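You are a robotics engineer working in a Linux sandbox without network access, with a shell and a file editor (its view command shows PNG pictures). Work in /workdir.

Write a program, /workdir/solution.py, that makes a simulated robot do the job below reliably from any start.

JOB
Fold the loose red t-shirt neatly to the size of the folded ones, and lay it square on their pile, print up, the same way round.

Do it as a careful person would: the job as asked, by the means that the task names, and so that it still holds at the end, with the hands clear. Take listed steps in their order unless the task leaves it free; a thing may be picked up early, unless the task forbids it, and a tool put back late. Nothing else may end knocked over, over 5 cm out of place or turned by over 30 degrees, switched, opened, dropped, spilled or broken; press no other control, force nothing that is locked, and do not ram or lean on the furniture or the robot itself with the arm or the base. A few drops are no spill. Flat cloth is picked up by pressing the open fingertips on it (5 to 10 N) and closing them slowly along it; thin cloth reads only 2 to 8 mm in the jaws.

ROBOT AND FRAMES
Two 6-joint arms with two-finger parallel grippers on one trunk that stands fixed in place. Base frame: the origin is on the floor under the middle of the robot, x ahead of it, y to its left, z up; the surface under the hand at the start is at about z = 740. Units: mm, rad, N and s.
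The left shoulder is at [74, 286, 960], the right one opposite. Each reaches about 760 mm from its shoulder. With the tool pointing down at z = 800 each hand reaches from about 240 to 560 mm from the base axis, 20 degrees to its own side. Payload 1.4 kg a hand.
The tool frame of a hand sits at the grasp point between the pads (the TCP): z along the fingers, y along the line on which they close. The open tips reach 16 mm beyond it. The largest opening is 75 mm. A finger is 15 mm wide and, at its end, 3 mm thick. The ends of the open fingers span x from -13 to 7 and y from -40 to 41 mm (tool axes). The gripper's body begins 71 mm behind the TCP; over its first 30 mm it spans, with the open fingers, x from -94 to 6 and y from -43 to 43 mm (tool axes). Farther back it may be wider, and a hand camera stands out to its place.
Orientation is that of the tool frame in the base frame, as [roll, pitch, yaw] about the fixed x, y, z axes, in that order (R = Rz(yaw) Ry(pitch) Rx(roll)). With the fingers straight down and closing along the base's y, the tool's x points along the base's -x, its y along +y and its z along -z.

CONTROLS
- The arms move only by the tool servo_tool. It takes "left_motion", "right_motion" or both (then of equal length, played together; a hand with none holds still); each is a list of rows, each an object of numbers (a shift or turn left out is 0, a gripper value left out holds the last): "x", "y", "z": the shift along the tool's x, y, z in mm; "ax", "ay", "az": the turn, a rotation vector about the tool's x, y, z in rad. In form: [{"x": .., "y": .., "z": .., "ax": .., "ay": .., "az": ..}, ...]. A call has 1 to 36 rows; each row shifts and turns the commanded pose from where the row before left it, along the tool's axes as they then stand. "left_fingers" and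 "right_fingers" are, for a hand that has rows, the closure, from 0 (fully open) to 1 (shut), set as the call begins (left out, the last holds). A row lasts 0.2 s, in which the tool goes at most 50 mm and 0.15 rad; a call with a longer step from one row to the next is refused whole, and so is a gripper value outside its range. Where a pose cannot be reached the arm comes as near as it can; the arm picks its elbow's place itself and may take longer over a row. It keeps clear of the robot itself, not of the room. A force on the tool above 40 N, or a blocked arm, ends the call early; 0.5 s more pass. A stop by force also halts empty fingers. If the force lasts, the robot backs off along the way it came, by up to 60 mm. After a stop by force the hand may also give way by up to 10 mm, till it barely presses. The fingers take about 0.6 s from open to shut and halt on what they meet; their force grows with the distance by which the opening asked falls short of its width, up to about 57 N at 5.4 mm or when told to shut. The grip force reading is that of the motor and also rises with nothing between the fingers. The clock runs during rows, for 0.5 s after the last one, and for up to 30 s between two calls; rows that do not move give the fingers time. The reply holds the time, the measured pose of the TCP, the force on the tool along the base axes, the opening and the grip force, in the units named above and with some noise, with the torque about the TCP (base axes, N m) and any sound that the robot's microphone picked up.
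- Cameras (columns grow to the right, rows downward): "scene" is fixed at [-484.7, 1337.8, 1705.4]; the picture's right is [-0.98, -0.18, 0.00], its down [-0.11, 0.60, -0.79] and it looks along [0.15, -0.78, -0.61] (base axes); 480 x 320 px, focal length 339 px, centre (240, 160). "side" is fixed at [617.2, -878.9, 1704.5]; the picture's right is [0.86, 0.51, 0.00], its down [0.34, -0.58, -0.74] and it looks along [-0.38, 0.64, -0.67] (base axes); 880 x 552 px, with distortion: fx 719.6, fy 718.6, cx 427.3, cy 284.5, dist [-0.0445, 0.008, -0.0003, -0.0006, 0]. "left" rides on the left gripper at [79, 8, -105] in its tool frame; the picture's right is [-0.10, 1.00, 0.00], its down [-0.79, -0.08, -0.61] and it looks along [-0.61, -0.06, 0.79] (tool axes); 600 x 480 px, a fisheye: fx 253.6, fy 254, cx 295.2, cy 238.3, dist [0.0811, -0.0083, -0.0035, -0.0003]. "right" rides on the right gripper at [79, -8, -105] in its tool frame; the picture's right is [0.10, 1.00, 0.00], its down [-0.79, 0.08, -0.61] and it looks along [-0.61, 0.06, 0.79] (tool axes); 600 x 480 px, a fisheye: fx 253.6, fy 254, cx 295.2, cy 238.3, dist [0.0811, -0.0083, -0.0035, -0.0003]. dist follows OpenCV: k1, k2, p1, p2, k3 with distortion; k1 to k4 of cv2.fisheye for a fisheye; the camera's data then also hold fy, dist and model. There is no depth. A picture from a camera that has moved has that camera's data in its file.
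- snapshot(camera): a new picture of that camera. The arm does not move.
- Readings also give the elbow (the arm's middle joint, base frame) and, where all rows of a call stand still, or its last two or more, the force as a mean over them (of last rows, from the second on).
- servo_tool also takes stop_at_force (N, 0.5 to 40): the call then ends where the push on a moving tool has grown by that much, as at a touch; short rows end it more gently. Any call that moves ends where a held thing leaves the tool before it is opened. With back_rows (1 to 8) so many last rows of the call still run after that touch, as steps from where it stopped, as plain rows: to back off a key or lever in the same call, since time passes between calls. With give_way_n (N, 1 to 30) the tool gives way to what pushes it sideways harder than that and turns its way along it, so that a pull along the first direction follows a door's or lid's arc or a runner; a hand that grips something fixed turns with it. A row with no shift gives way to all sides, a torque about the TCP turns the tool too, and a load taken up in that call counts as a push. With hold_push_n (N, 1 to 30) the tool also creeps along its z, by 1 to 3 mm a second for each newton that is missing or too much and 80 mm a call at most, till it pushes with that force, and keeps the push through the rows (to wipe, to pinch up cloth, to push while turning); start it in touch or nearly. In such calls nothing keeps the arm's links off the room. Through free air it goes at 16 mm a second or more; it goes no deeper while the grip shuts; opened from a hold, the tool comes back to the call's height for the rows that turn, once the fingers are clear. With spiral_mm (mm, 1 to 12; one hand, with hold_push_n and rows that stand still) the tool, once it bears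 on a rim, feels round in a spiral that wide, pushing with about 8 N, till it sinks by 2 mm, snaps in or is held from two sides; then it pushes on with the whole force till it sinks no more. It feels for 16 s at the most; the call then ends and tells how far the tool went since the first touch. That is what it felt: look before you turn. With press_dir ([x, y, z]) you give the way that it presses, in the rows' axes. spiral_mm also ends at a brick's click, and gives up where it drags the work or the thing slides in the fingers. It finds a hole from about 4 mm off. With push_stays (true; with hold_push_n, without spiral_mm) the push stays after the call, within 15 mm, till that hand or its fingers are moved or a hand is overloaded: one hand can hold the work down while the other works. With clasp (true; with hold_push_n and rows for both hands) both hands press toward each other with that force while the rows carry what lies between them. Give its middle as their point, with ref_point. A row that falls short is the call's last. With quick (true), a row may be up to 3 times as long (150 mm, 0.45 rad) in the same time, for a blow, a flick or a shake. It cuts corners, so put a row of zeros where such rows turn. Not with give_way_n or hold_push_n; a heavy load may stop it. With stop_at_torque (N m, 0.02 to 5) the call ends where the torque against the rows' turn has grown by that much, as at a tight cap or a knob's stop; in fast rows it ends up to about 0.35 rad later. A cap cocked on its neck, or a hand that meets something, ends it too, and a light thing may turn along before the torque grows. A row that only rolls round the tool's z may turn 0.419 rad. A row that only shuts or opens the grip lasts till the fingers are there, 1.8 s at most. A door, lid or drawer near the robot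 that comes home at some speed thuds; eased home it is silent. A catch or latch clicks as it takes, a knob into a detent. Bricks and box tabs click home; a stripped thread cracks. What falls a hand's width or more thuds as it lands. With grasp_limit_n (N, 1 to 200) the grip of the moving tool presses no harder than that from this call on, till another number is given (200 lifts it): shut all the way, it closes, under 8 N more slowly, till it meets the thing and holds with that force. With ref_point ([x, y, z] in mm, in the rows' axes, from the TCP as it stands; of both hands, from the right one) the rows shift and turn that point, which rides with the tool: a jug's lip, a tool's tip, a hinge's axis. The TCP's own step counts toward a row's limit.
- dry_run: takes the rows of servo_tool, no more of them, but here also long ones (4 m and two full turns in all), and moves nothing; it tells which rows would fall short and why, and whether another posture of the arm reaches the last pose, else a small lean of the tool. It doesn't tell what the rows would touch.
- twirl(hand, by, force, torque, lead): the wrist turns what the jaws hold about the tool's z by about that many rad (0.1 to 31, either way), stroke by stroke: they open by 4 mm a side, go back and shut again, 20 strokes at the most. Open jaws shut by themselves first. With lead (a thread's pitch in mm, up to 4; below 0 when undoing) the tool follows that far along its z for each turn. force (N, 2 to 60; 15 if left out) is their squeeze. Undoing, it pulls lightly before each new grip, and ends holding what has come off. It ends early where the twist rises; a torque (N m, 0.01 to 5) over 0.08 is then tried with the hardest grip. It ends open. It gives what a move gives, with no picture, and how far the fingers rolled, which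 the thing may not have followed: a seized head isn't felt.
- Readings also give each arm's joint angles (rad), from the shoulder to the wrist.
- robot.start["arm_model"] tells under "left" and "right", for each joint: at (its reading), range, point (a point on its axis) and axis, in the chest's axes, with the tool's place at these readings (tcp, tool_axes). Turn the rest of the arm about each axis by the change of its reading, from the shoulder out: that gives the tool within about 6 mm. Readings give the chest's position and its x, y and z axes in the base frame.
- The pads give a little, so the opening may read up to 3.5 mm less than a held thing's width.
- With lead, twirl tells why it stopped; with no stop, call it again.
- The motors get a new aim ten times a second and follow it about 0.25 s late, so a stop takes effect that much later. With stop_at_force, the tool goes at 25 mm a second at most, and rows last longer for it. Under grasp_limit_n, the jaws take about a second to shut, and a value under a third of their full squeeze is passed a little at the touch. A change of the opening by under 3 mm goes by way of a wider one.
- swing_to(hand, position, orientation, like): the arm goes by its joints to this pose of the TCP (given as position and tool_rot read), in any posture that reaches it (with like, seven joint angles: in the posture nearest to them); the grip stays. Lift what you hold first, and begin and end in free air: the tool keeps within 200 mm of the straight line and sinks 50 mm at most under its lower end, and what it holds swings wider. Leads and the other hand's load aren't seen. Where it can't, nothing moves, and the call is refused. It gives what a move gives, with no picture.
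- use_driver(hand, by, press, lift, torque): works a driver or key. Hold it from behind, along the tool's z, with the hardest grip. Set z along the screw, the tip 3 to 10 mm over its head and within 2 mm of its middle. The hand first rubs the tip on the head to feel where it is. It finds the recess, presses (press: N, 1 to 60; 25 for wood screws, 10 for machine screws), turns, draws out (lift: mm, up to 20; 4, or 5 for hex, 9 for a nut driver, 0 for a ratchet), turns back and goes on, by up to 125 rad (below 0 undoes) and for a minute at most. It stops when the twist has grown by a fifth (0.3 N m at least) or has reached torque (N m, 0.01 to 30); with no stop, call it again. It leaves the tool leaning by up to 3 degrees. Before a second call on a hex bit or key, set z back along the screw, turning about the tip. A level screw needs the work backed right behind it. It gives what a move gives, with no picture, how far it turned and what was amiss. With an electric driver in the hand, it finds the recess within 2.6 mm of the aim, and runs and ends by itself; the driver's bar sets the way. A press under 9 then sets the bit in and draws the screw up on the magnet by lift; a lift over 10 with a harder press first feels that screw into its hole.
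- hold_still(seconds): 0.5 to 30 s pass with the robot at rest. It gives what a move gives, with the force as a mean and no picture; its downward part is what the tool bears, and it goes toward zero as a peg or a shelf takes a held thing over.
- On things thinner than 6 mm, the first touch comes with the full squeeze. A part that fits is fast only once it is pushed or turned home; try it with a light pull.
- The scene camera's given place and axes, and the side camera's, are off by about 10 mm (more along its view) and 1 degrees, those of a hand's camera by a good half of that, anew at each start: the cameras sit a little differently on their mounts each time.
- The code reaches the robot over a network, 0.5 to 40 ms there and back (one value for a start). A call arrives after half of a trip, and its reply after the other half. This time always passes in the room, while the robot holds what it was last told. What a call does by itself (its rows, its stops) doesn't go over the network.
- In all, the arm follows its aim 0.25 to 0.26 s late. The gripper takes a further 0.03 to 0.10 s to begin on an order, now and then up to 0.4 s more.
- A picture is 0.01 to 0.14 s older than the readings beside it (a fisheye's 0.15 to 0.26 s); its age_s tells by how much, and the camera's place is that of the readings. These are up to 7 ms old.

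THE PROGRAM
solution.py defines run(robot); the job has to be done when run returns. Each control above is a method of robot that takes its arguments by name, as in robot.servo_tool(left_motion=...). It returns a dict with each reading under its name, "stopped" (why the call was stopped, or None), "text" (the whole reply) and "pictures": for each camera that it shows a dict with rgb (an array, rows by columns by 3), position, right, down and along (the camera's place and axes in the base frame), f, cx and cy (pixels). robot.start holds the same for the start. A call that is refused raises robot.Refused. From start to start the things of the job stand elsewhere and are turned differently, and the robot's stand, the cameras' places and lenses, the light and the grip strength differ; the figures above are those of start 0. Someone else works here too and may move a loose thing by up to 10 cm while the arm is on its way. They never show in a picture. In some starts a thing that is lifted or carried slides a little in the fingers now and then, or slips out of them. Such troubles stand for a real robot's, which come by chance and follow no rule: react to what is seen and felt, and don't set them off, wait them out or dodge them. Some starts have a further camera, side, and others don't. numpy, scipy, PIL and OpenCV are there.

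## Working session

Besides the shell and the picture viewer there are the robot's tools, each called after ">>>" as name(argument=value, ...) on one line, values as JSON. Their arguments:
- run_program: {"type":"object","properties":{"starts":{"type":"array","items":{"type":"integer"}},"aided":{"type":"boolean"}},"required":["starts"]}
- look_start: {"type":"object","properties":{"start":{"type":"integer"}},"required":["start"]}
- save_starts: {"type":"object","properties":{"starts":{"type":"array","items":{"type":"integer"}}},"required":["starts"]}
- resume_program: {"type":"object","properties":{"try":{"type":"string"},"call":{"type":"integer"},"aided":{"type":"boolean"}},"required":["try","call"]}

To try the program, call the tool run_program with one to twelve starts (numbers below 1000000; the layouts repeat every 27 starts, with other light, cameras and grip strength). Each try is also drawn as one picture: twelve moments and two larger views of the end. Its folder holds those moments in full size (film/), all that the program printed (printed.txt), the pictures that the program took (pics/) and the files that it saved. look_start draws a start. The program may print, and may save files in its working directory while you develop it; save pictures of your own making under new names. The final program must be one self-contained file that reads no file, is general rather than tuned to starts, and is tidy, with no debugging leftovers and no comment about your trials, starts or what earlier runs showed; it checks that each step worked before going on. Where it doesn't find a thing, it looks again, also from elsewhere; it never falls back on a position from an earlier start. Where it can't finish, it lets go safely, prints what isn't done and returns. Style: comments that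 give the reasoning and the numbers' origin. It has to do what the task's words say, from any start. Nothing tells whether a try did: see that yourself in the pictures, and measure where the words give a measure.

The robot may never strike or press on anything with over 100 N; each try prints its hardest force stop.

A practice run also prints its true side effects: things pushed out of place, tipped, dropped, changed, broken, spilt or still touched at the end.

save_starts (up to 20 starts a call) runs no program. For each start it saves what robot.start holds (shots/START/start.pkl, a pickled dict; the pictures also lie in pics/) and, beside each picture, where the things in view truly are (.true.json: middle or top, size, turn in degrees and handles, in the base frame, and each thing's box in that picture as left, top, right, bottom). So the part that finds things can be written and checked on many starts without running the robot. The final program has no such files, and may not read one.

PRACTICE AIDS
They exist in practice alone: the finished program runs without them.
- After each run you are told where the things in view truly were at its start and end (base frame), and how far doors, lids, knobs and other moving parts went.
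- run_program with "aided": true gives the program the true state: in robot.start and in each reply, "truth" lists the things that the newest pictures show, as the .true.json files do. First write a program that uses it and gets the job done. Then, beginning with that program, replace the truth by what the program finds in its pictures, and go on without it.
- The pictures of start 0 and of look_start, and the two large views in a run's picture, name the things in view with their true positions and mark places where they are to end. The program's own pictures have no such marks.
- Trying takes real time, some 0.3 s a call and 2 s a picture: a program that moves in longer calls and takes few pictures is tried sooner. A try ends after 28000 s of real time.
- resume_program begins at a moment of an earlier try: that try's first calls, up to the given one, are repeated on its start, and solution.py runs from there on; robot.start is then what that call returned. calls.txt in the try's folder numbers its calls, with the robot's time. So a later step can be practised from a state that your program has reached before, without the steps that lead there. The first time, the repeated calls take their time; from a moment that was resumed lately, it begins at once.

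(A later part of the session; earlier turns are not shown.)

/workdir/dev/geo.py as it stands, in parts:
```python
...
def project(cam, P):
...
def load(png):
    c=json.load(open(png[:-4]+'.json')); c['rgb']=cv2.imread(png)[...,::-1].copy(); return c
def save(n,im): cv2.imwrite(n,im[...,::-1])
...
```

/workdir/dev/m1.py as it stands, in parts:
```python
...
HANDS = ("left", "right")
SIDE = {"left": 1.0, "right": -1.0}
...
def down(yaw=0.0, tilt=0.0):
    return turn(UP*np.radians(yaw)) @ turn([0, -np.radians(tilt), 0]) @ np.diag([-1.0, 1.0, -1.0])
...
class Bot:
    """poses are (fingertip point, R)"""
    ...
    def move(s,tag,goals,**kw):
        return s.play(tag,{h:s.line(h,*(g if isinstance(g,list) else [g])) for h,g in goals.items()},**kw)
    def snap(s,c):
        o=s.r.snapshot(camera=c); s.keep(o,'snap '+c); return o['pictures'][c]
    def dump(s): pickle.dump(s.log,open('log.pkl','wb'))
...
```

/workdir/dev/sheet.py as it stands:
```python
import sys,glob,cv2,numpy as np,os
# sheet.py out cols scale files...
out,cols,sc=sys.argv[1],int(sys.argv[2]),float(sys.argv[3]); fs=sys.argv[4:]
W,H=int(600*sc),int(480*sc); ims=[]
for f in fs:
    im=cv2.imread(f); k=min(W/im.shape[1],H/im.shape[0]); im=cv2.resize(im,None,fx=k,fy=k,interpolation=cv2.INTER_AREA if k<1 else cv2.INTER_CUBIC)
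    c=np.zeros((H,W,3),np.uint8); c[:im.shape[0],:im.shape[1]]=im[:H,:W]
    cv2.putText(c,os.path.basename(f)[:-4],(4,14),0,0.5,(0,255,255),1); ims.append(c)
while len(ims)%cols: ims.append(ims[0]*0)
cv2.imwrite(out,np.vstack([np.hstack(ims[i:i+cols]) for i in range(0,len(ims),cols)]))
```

View /workdir/view/a.png

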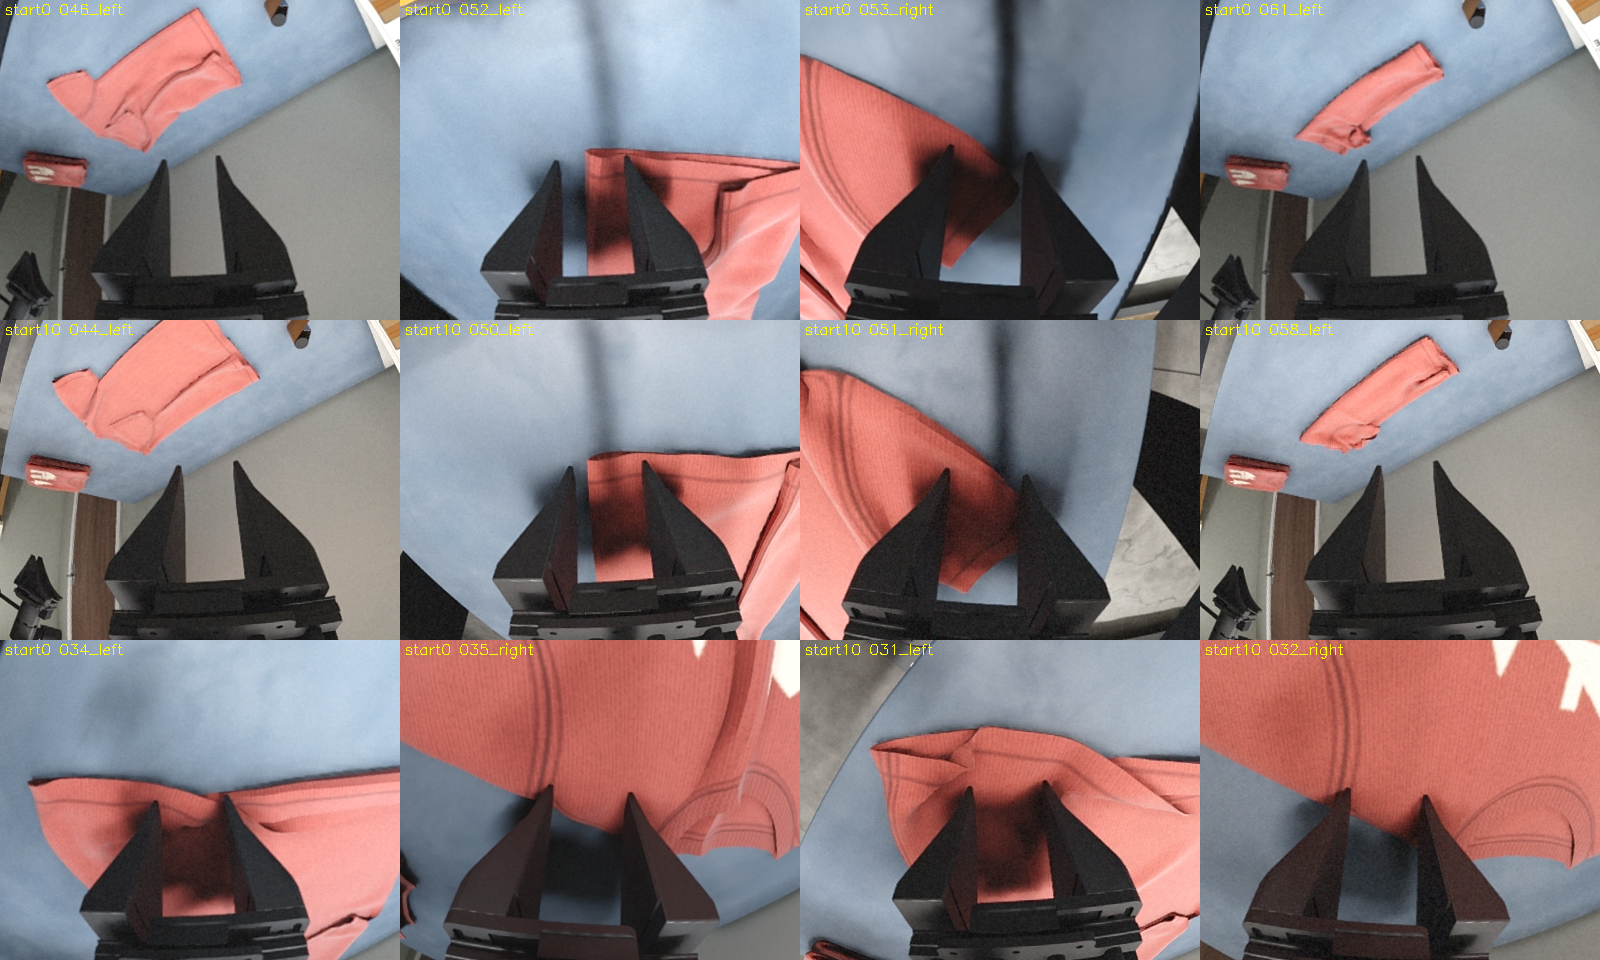

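```bash
cd /workdir; cat dev/ba.py; cat dev/fit1.py | head -60; python3 - <<'E'
import pickle
s=pickle.load(open('/workdir/shots/0/start.pkl','rb'))
print(s['arm_model']['right']); print({k:v for k,v in s['pictures']['right'].items() if k!='rgb'})
E
```

```text
import sys,glob,pickle,json; sys.path.insert(0,'/workdir/dev')
from geo import *
from scipy.spatial.transform import Rotation as Rot
from scipy.optimize import least_squares
from scipy.ndimage import map_coordinates
def moved(cam,x,piv):
    R=Rot.from_rotvec(x[:3]).as_matrix(); c=dict(cam)
    for k in('right','down','along'): c[k]=R@np.asarray(cam[k])
    c['position']=piv+R@(np.asarray(cam['position'])-piv)+x[3:6]
    return c
s0=pickle.load(open('/workdir/shots/0/start.pkl','rb'))
side=s0['pictures']['side']
P=np.array([[415,-131,751],[469,28,750],[601,24,744],[579,-242,745],[571,-252,745],[339,-212,752],[553,136,748]],float)
U=np.array([[424,672],[745,430],[1107,605],[783,1156],[748,1168],[120,738],[1058,325]])/5-.5+[460,270]
r=least_squares(lambda x:np.r_[(project(moved(side,x,side['position']),P)[0]-U).ravel()/0.7,x[3:]/10],np.zeros(6),x_scale=[.01]*3+[10]*3)
side=moved(side,r.x,side['position'])
if __name__=='__main__':
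    print(r.x,r.fun.round(1))
    # picture in the shirt's own frame
    a=np.radians(13.0); o=np.array([601,24.])
    u,v=np.meshgrid(np.arange(40,-460,-.5),np.arange(200,-320,-.5),indexing='ij')
    X=o[0]+u*np.cos(a)-v*np.sin(a); Y=o[1]+u*np.sin(a)+v*np.cos(a)
    uv,_=project(side,np.stack([X,Y,0*X+744],-1))
    im=cv2.remap(side['rgb'],uv[...,0].astype('f'),uv[...,1].astype('f'),cv2.INTER_CUBIC)
    save('/workdir/view/a.png',grid(im,x1=40,y1=200,s=.5,step=50))
from ba import *
from lib0 import Arm,rv,logR
res=pickle.load(open('pnp.pkl','rb'))
np.set_printoptions(suppress=True,linewidth=200)
for run in sorted({r[0] for r in res}):
  for h in ('left','right'):
    V=[r for r in res if r[0]==run and r[1]==h]
    st=V[0][3]; A=Arm(st['arm_model'][h],np.array(st['chest position']))
    D=[]
    for _,_,f,st,x,n,e,c in V:
        cam=json.load(open(f[:-4]+'.json')); q=np.array(st[h+'_joint angles'])[A.k]
        tcp=np.array(st[h+'_position']); Rt=Rot.from_euler('xyz',st[h+'_tool_rot']).as_matrix()
        p,R,ax,pt=A.fk(q)
        # gravity moment of masses at elbow, wrist, hand
        M=[(1,.7,(pt[1]+pt[2])/2),(2,.8,(pt[2]+pt[3])/2),(3,.4,pt[4]),(5,.8,pt[5])]
        tau=np.array([sum(np.cross((c_-pt[j])/1000,[0,0,-9.81*m])@ax[j] for k,m,c_ in M if k>=j) if j<=5 else 0 for j in range(6)])
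        D.append((cam,q,tcp,Rt,p,R,tau,[a[::2] for a in c]))
    def model(x,d,mode):
        cam,q,tcp,Rt,p,R,tau,c=d
        dq=x[:6].copy()
        if mode>=2: dq[1:4]+=x[12:15]*tau[1:4]
        p2,R2,_,_=A.fk(q+dq); dR=R2@R.T; t=p2-p
        c2=dict(cam); Rc=dR@Rt@rv(x[6:9])@Rt.T
        for k in('right','down','along'): c2[k]=Rc@np.asarray(cam[k])
        c2['position']=tcp+t+dR@(np.asarray(cam['position'])-tcp+Rt@x[9:12])
        return c2,t,dR
    print(run,h,'fk err',np.abs([d[2]-d[4] for d in D]).max(0).round(1))
    for mode in (1,2):
        sig=np.r_[[.035]*6,[.012]*3,[4]*3,[.004]*3]
        def f(x): return np.concatenate([((project(model(x,d,mode)[0],d[7][0])[0]-d[7][1])*d[7][2]).sum(1)/2 for d in D]+[x/sig])
        r=least_squares(f,np.zeros(15),x_scale=sig,loss='soft_l1',f_scale=.5); x=r.x
        print('  mode',mode,'med px',np.median(np.abs(r.fun[:-15]*2)).round(2),'free',np.mean([v[6] for v in V]).round(2),'dq',np.degrees(x[:6]).round(1),'cam',np.degrees(x[6:9]).round(1),x[9:12].round(1),'k deg/Nm',np.degrees(x[12:]).round(2))
        print('     tcp err',[model(x,d,mode)[1].round().astype(int).tolist() for d in D])
        print('     view px',[float(np.median(np.abs(((project(model(x,d,mode)[0],d[7][0])[0]-d[7][1])*d[7][2]).sum(1))).round(1)) for d in D])
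{'at': [0.44768, 0.1227, 0.0, 1.51128, 1.50063, 1.56347, 0.44488], 'range': [[-2.58309, 3.01942], [-1.53589, 2.05949], [0.0, 0.0], [0.03491, 3.05433], [-1.53589, 1.53589], [0.03491, 3.10669], [-2.05949, 2.05949]], 'point': [[60.0, -300.0, -40.9], [78.0, -291.3, 0.0], [78.0, -291.3, 0.0], [107.2, -277.3, 262.0], [331.0, -169.8, 306.4], [367.1, -152.5, 232.7], [331.6, -169.3, 197.1]], 'axis': [[0.0, 0.0, 1.0], [-0.4329, 0.9014, 0.0], [0.0, 0.0, 0.0], [-0.4329, 0.9014, 0.0], [-0.4329, 0.9014, 0.0], [-0.9014, -0.4329, -0.007], [0.0031, 0.0096, -0.9999]], 'slides': [False, False, False, False, False, False, False], 'tcp': [288.0, -168.1, 66.0], 'tool_axes': [[-1.0, -0.0029, -0.0031], [-0.0029, 1.0, 0.0096], [0.0031, 0.0096, -0.9999]]}
{'position': array([ 208.9, -176.9, 1130.3]), 'right': array([-0.099 ,  0.9951,  0.0114]), 'down': array([0.7851, 0.0712, 0.6152]), 'along': array([ 0.6113,  0.0698, -0.7882]), 'f': 253.6, 'cx': 295.2, 'cy': 238.3, 'fy': 254.0, 'dist': array([ 0.0811, -0.0083, -0.0035, -0.0003]), 'model': 'fisheye', 'age_s': 0.213}
```

```bash
cd /workdir; cat > dev/c1.py <<'E'
POSES=[(335,290,1085,-42,30),(380,150,880,-5,0),(540,150,850,-75,0),(300,170,830,-85,0),(430,170,860,40,0),(330,230,1040,-50,5),(470,190,1020,-30,20),(400,140,800,-30,0),(335,290,1085,-42,30)]
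def run(robot):
    b=Bot(robot)
    for i,(x,y,z,yaw,tilt) in enumerate(POSES):
        b.move('c%d'%i,{h:([x,y*SIDE[h],z],down(yaw*SIDE[h],tilt)) for h in HANDS},step=48)
        time.sleep(0.5)
        for h in HANDS: b.snap(h)
    b.snap('scene')
    b.dump()
E
cat dev/m1.py dev/c1.py > solution.py; cd dev; python3 fake.py 0
```

```text
(no output)
```

>>> run_program(starts=[0,4,10,12,14,23], aided=true)

```text
start 0: the program ran to its end; ended at 25 s after 28 calls; force stops 0; side effects: none; picture: runs/010_start0/film.png
truly, at the start (base frame, mm): red t-shirt middle [416.0, -30.0, 744.0], its own corners (two of the hem, then the upper outer ends) [[177.0, 99.0, 756.0], [415.0, -131.0, 749.0], [579.0, -242.0, 743.0], [469.0, 28.0, 748.0]], the middle of its top edge [601.0, 24.0, 742.0], 82% lying open; red tape gun middle [355.0, 385.0, 769.0], turned 0.0 degrees; folded red t-shirt middle [400.0, -462.0, 771.0], turned -73.0 degrees; folded red t-shirt middle [409.0, -451.0, 750.0], turned -75.0 degrees
truly, at the end (base frame, mm): red t-shirt middle [416.0, -30.0, 744.0], its own corners (two of the hem, then the upper outer ends) [[177.0, 99.0, 756.0], [415.0, -131.0, 749.0], [579.0, -242.0, 743.0], [469.0, 28.0, 748.0]], the middle of its top edge [601.0, 24.0, 742.0], 82% lying open; red tape gun middle [355.0, 385.0, 769.0], turned 0.0 degrees; folded red t-shirt middle [400.0, -462.0, 771.0], turned -73.0 degrees; folded red t-shirt middle [409.0, -451.0, 750.0], turned -75.0 degrees; brown carton right wall middle [337.0, 565.0, 744.0], turned to 2.0 degrees (shut 90.0, open 0.0); brown carton right bottom flap middle [259.0, 565.0, 744.0], turned to -0.0 degrees (shut 90.0, open 0.0); brown carton right top flap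 middle [414.0, 565.0, 744.0], turned to -0.0 degrees (shut 90.0, open 0.0)
truly, parts that move: brown carton right wall turns from 90 (shut) to 0 (open) degrees: 2 at the start, 2 to 2 on the way, 2 at the end; brown carton right bottom flap turns from 90 (shut) to 0 (open) degrees: -0 at the start, -0 to -0 on the way, -0 at the end; brown carton right top flap turns from 90 (shut) to 0 (open) degrees: -0 at the start, -0 to -0 on the way, -0 at the end; brown carton back wall turns from 90 (shut) to 0 (open) degrees: 178 at the start, 178 to 178 on the way, 178 at the end; brown carton back bottom flap turns from 90 (shut) to 0 (open) degrees: 0 at the start, 0 to 0 on the way, 0 at the end

start 4: the program ran to its end; ended at 25 s after 28 calls; force stops 0; side effects: none; picture: runs/010_start4/film.png
truly, at the start (base frame, mm): red t-shirt middle [462.0, 125.0, 744.0], its own corners (two of the hem, then the upper outer ends) [[320.0, 356.0, 756.0], [410.0, 38.0, 749.0], [497.0, -141.0, 743.0], [538.0, 148.0, 749.0]], the middle of its top edge [650.0, 78.0, 742.0], 82% lying open; folded red t-shirt middle [390.0, -307.0, 771.0], turned -80.0 degrees; folded red t-shirt middle [401.0, -295.0, 750.0], turned -83.0 degrees; red tape gun middle [405.0, 535.0, 769.0], turned 0.0 degrees
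truly, at the end (base frame, mm): red t-shirt middle [462.0, 125.0, 744.0], its own corners (two of the hem, then the upper outer ends) [[320.0, 356.0, 756.0], [410.0, 38.0, 749.0], [497.0, -141.0, 743.0], [538.0, 148.0, 749.0]], the middle of its top edge [650.0, 78.0, 742.0], 82% lying open; folded red t-shirt middle [390.0, -307.0, 771.0], turned -80.0 degrees; folded red t-shirt middle [401.0, -295.0, 750.0], turned -83.0 degrees; red tape gun middle [405.0, 535.0, 769.0], turned 0.0 degrees

start 10: the program ran to its end; ended at 25 s after 28 calls; force stops 0; side effects: none; picture: runs/010_start10/film.png
truly, at the start (base frame, mm): red t-shirt middle [509.0, -50.0, 744.0], its own corners (two of the hem, then the upper outer ends) [[292.0, 113.0, 756.0], [492.0, -150.0, 750.0], [639.0, -285.0, 743.0], [571.0, 0.0, 749.0]], the middle of its top edge [701.0, -25.0, 742.0], 82% lying open; folded red t-shirt middle [394.0, -468.0, 771.0], turned -80.0 degrees; folded red t-shirt middle [405.0, -456.0, 750.0], turned -82.0 degrees; red tape gun middle [406.0, 385.0, 769.0], turned 0.0 degrees
truly, at the end (base frame, mm): red t-shirt middle [509.0, -50.0, 744.0], its own corners (two of the hem, then the upper outer ends) [[292.0, 113.0, 756.0], [492.0, -150.0, 750.0], [639.0, -285.0, 743.0], [571.0, 0.0, 749.0]], the middle of its top edge [701.0, -25.0, 742.0], 82% lying open; red tape gun middle [406.0, 385.0, 769.0], turned 0.0 degrees; folded red t-shirt middle [394.0, -468.0, 771.0], turned -80.0 degrees; folded red t-shirt middle [405.0, -456.0, 750.0], turned -82.0 degrees; brown carton right bottom flap middle [310.0, 565.0, 744.0], turned to -0.0 degrees (shut 90.0, open 0.0); brown carton right wall middle [387.0, 565.0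, 744.0], turned to 2.0 degrees (shut 90.0, open 0.0)
truly, parts that move: brown carton right bottom flap turns from 90 (shut) to 0 (open) degrees: -0 at the start, -0 to -0 on the way, -0 at the end; brown carton right wall turns from 90 (shut) to 0 (open) degrees: 2 at the start, 2 to 2 on the way, 2 at the end; brown carton back bottom flap turns from 90 (shut) to 0 (open) degrees: 0 at the start, 0 to 0 on the way, 0 at the end; brown carton back wall turns from 90 (shut) to 0 (open) degrees: 178 at the start, 178 to 178 on the way, 178 at the end; brown carton right top flap turns from 90 (shut) to 0 (open) degrees: -0 at the start, -0 to -0 on the way, -0 at the end

start 12: the program ran to its end; ended at 25 s after 28 calls; force stops 0; side effects: none; picture: runs/010_start12/film.png
truly, at the start (base frame, mm): red t-shirt middle [433.0, -52.0, 744.0], its own corners (two of the hem, then the upper outer ends) [[328.0, 199.0, 756.0], [368.0, -129.0, 749.0], [427.0, -319.0, 743.0], [511.0, -40.0, 749.0]], the middle of its top edge [611.0, -126.0, 742.0], 81% lying open; folded red t-shirt middle [317.0, -488.0, 771.0], turned -91.0 degrees; folded red t-shirt middle [327.0, -486.0, 750.0], turned -93.0 degrees; red tape gun middle [356.0, 335.0, 769.0], turned 0.0 degrees
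truly, at the end (base frame, mm): red t-shirt middle [433.0, -52.0, 744.0], its own corners (two of the hem, then the upper outer ends) [[328.0, 199.0, 756.0], [368.0, -129.0, 749.0], [427.0, -319.0, 743.0], [511.0, -40.0, 749.0]], the middle of its top edge [611.0, -126.0, 742.0], 81% lying open; red tape gun middle [356.0, 335.0, 769.0], turned 0.0 degrees; folded red t-shirt middle [317.0, -488.0, 771.0], turned -91.0 degrees; folded red t-shirt middle [327.0, -486.0, 750.0], turned -93.0 degrees; brown carton right wall middle [337.0, 515.0, 744.0], turned to 2.0 degrees (shut 90.0, open 0.0); brown carton right top flap middle [414.0, 515.0, 744.0], turned to -0.0 degrees (shut 90.0, open 0.0); brown carton back wall middle [337.0, 550.0, 751.0], turned to 178.0 degrees (shut 90.0, open 0.0); brown carton back bottom flap middle [256.0, 550.0, 751.0], turned to 0.0 degrees (shut 90.0, open 0.0); brown carton back top flap middle [418.0, 550.0, 751.0], turned to 0.0 degrees (shut 90.0, open 0.0)
truly, parts that move: brown carton right wall turns from 90 (shut) to 0 (open) degrees: 2 at the start, 2 to 2 on the way, 2 at the end; brown carton right bottom flap turns from 90 (shut) to 0 (open) degrees: -0 at the start, -0 to -0 on the way, -0 at the end; brown carton back wall turns from 90 (shut) to 0 (open) degrees: 178 at the start, 178 to 178 on the way, 178 at the end; brown carton back bottom flap turns from 90 (shut) to 0 (open) degrees: 0 at the start, 0 to 0 on the way, 0 at the end; brown carton back top flap turns from 90 (shut) to 0 (open) degrees: 0 at the start, 0 to 0 on the way, 0 at the end; brown carton right top flap turns from 90 (shut) to 0 (open) degrees: -0 at the start, -0 to -0 on the way, -0 at the end

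start 14: the program ran to its end; ended at 25 s after 28 calls; force stops 0; side effects: none; picture: runs/010_start14/film.png
truly, at the start (base frame, mm): red t-shirt middle [446.0, 40.0, 744.0], its own corners (two of the hem, then the upper outer ends) [[207.0, 169.0, 756.0], [444.0, -61.0, 749.0], [609.0, -173.0, 743.0], [500.0, 98.0, 749.0]], the middle of its top edge [632.0, 94.0, 742.0], 82% lying open; folded red t-shirt middle [396.0, -399.0, 771.0], turned -95.0 degrees; folded red t-shirt middle [406.0, -401.0, 750.0], turned -97.0 degrees; red tape gun middle [356.0, 435.0, 769.0], turned 0.0 degrees
truly, at the end (base frame, mm): red t-shirt middle [446.0, 40.0, 744.0], its own corners (two of the hem, then the upper outer ends) [[207.0, 169.0, 756.0], [444.0, -61.0, 749.0], [609.0, -173.0, 743.0], [500.0, 98.0, 749.0]], the middle of its top edge [632.0, 94.0, 742.0], 82% lying open; folded red t-shirt middle [396.0, -399.0, 771.0], turned -95.0 degrees; red tape gun middle [356.0, 435.0, 769.0], turned 0.0 degrees; folded red t-shirt middle [406.0, -401.0, 750.0], turned -97.0 degrees

start 23: the program ran to its end; ended at 25 s after 28 calls; force stops 0; side effects: none; picture: runs/010_start23/film.png
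truly, at the start (base frame, mm): red t-shirt middle [576.0, -101.0, 744.0], its own corners (two of the hem, then the upper outer ends) [[400.0, 106.0, 756.0], [539.0, -194.0, 749.0], [653.0, -357.0, 743.0], [648.0, -65.0, 749.0]], the middle of its top edge [769.0, -117.0, 742.0], 81% lying open; folded red t-shirt middle [412.0, -532.0, 771.0], turned -85.0 degrees; folded red t-shirt middle [424.0, -524.0, 750.0], turned -88.0 degrees; red tape gun middle [456.0, 335.0, 769.0], turned 0.0 degrees
truly, at the end (base frame, mm): red t-shirt middle [576.0, -101.0, 744.0], its own corners (two of the hem, then the upper outer ends) [[400.0, 106.0, 756.0], [539.0, -194.0, 749.0], [653.0, -357.0, 743.0], [648.0, -65.0, 749.0]], the middle of its top edge [769.0, -117.0, 742.0], 81% lying open; red tape gun middle [456.0, 335.0, 769.0], turned 0.0 degrees; folded red t-shirt middle [412.0, -532.0, 771.0], turned -85.0 degrees; brown carton right bottom flap middle [360.0, 515.0, 744.0], turned to -0.0 degrees (shut 90.0, open 0.0); brown carton right wall middle [437.0, 515.0, 744.0], turned to 2.0 degrees (shut 90.0, open 0.0); folded red t-shirt middle [424.0, -524.0, 750.0], turned -88.0 degrees; brown carton back bottom flap middle [356.0, 550.0, 751.0], turned to 0.0 degrees (shut 90.0, open 0.0); brown carton back wall middle [437.0, 550.0, 751.0], turned to 178.0 degrees (shut 90.0, open 0.0)
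truly, parts that move: brown carton right bottom flap turns from 90 (shut) to 0 (open) degrees: -0 at the start, -0 to -0 on the way, -0 at the end; brown carton right wall turns from 90 (shut) to 0 (open) degrees: 2 at the start, 2 to 2 on the way, 2 at the end; brown carton back bottom flap turns from 90 (shut) to 0 (open) degrees: 0 at the start, 0 to 0 on the way, 0 at the end; brown carton back wall turns from 90 (shut) to 0 (open) degrees: 178 at the start, 178 to 178 on the way, 178 at the end; brown carton right top flap turns from 90 (shut) to 0 (open) degrees: -0 at the start, -0 to -0 on the way, -0 at the end; brown carton back top flap turns from 90 (shut) to 0 (open) degrees: 0 at the start, 0 to 0 on the way, 0 at the end
```

```bash
cd /workdir; ls runs/010_start0/pics | grep png | tr '\n' ' '; python3 dev/sheet.py view/a.png 5 0.53 $(ls runs/010_start0/pics/*_{left,right}.png | sort | head -20)
```

```text
000_left.png 000_right.png 000_scene.png 000_side.png 002_left.png 003_right.png 005_left.png 007_right.png 009_left.png 010_right.png 012_left.png 014_right.png 016_left.png 017_right.png 020_left.png 021_right.png 023_left.png 024_right.png 026_left.png 027_right.png 030_left.png 031_right.png 032_scene.png 
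```

View /workdir/view/a.png

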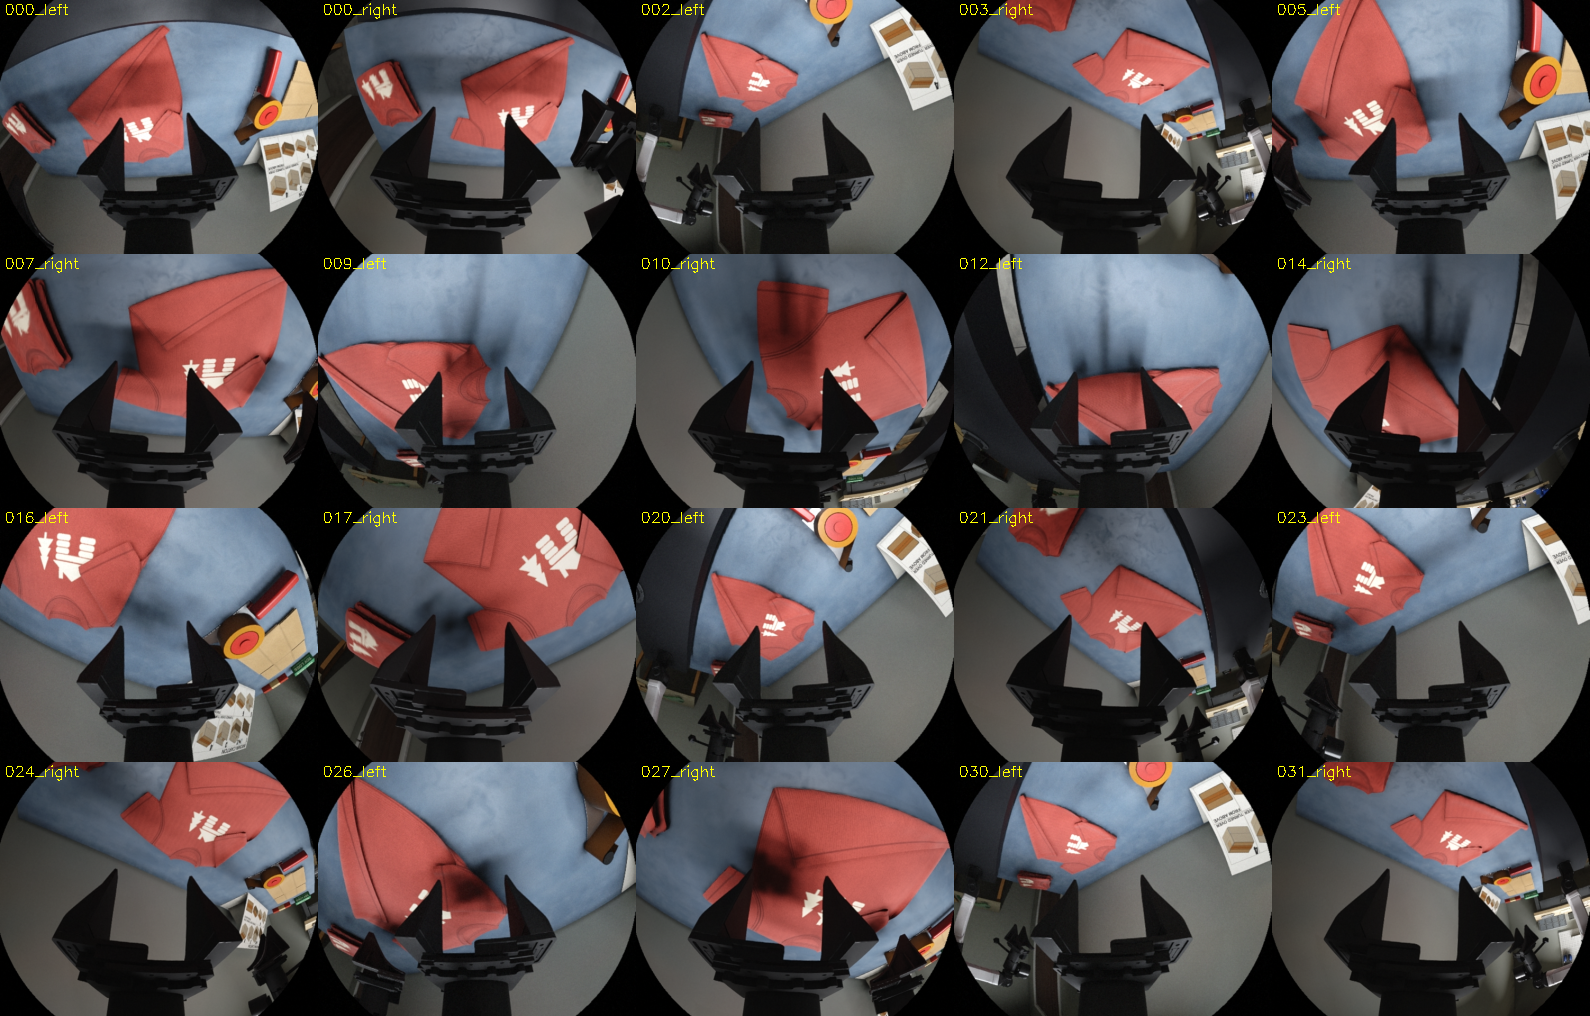

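```bash
cd /workdir; cat > dev/ld.py <<'E'
import pickle,glob,json,cv2,numpy as np
def load_run(run):
    """start dict and list of (tag of the step before, camera, reading+picture)"""
    L=pickle.load(open(run+'/log.pkl','rb')); out=[]
    def pic(f):
        c=json.load(open(f[:-4]+'.json')); c['rgb']=cv2.imread(f)[...,::-1].copy()
        for k in('position','right','down','along','dist'):
            if k in c: c[k]=np.array(c[k])
        return c
    start=dict(L[0][1]); start['pictures']={c:pic(f'{run}/pics/000_{c}.png') for c in('left','right')}
    fs=sorted(f for f in glob.glob(run+'/pics/*.png') if '/000_' not in f); k=0; prev=''; last=dict(start)
    for tag,o,c in L[1:]:
        last.update(o)
        if tag.startswith('snap'):
            cam=tag[5:]; r=dict(last); r['pictures']={cam:pic(fs[k])}; r['file']=fs[k]; k+=1; out.append((prev,cam,r))
        else: prev=tag
    return start,out
E
cd dev; python3 - <<'E'
from ld import *
from geo import *
from scipy.spatial.transform import Rotation as Rot
ims=[]
def hull(cam,st,h):
    R=Rot.from_euler('xyz',st[h+'_tool_rot']).as_matrix(); p=np.array(st[h+'_position']); g=st[h+'_finger_gap']/2
    im=cam['rgb'].copy()
    for s in(-1,1):
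        P=np.array([[x,s*(g+y),z] for z,xs,ys in[(16,(-13,4),(0,3)),(-20,(-22,6),(0,14)),(-55,(-40,6),(0,32))] for x in xs for y in ys])
        uv=project(cam,P@R.T+p)[0]
        cv2.polylines(im,[cv2.convexHull(uv.astype(np.int32))],True,(0,255,0),1)
    P=np.array([[6,y,z] for z in(-55,-71) for y in np.linspace(-60,60,13)])
    for u in project(cam,P@R.T+p)[0]: cv2.circle(im,tuple(map(int,u)),1,(255,255,0),-1)
    return im[170:430,110:490]
for run,idx in[('010_start0',(6,7)),('010_start4',(6,7)),('010_start23',(8,9)),('009_start10',(1,4))]:
    st,V=load_run('../runs/'+run)
    V=[v for v in V if v[1]!='side']
    for i in idx: ims.append(hull(V[i][2]['pictures'][V[i][1]],V[i][2],V[i][1]))
im=np.vstack([np.hstack(ims[i:i+4]) for i in(0,4)]); im=(255*(im/255.)**.6).astype(np.uint8)
save('../view/a.png',im)
E
```

```text
(no output)
```

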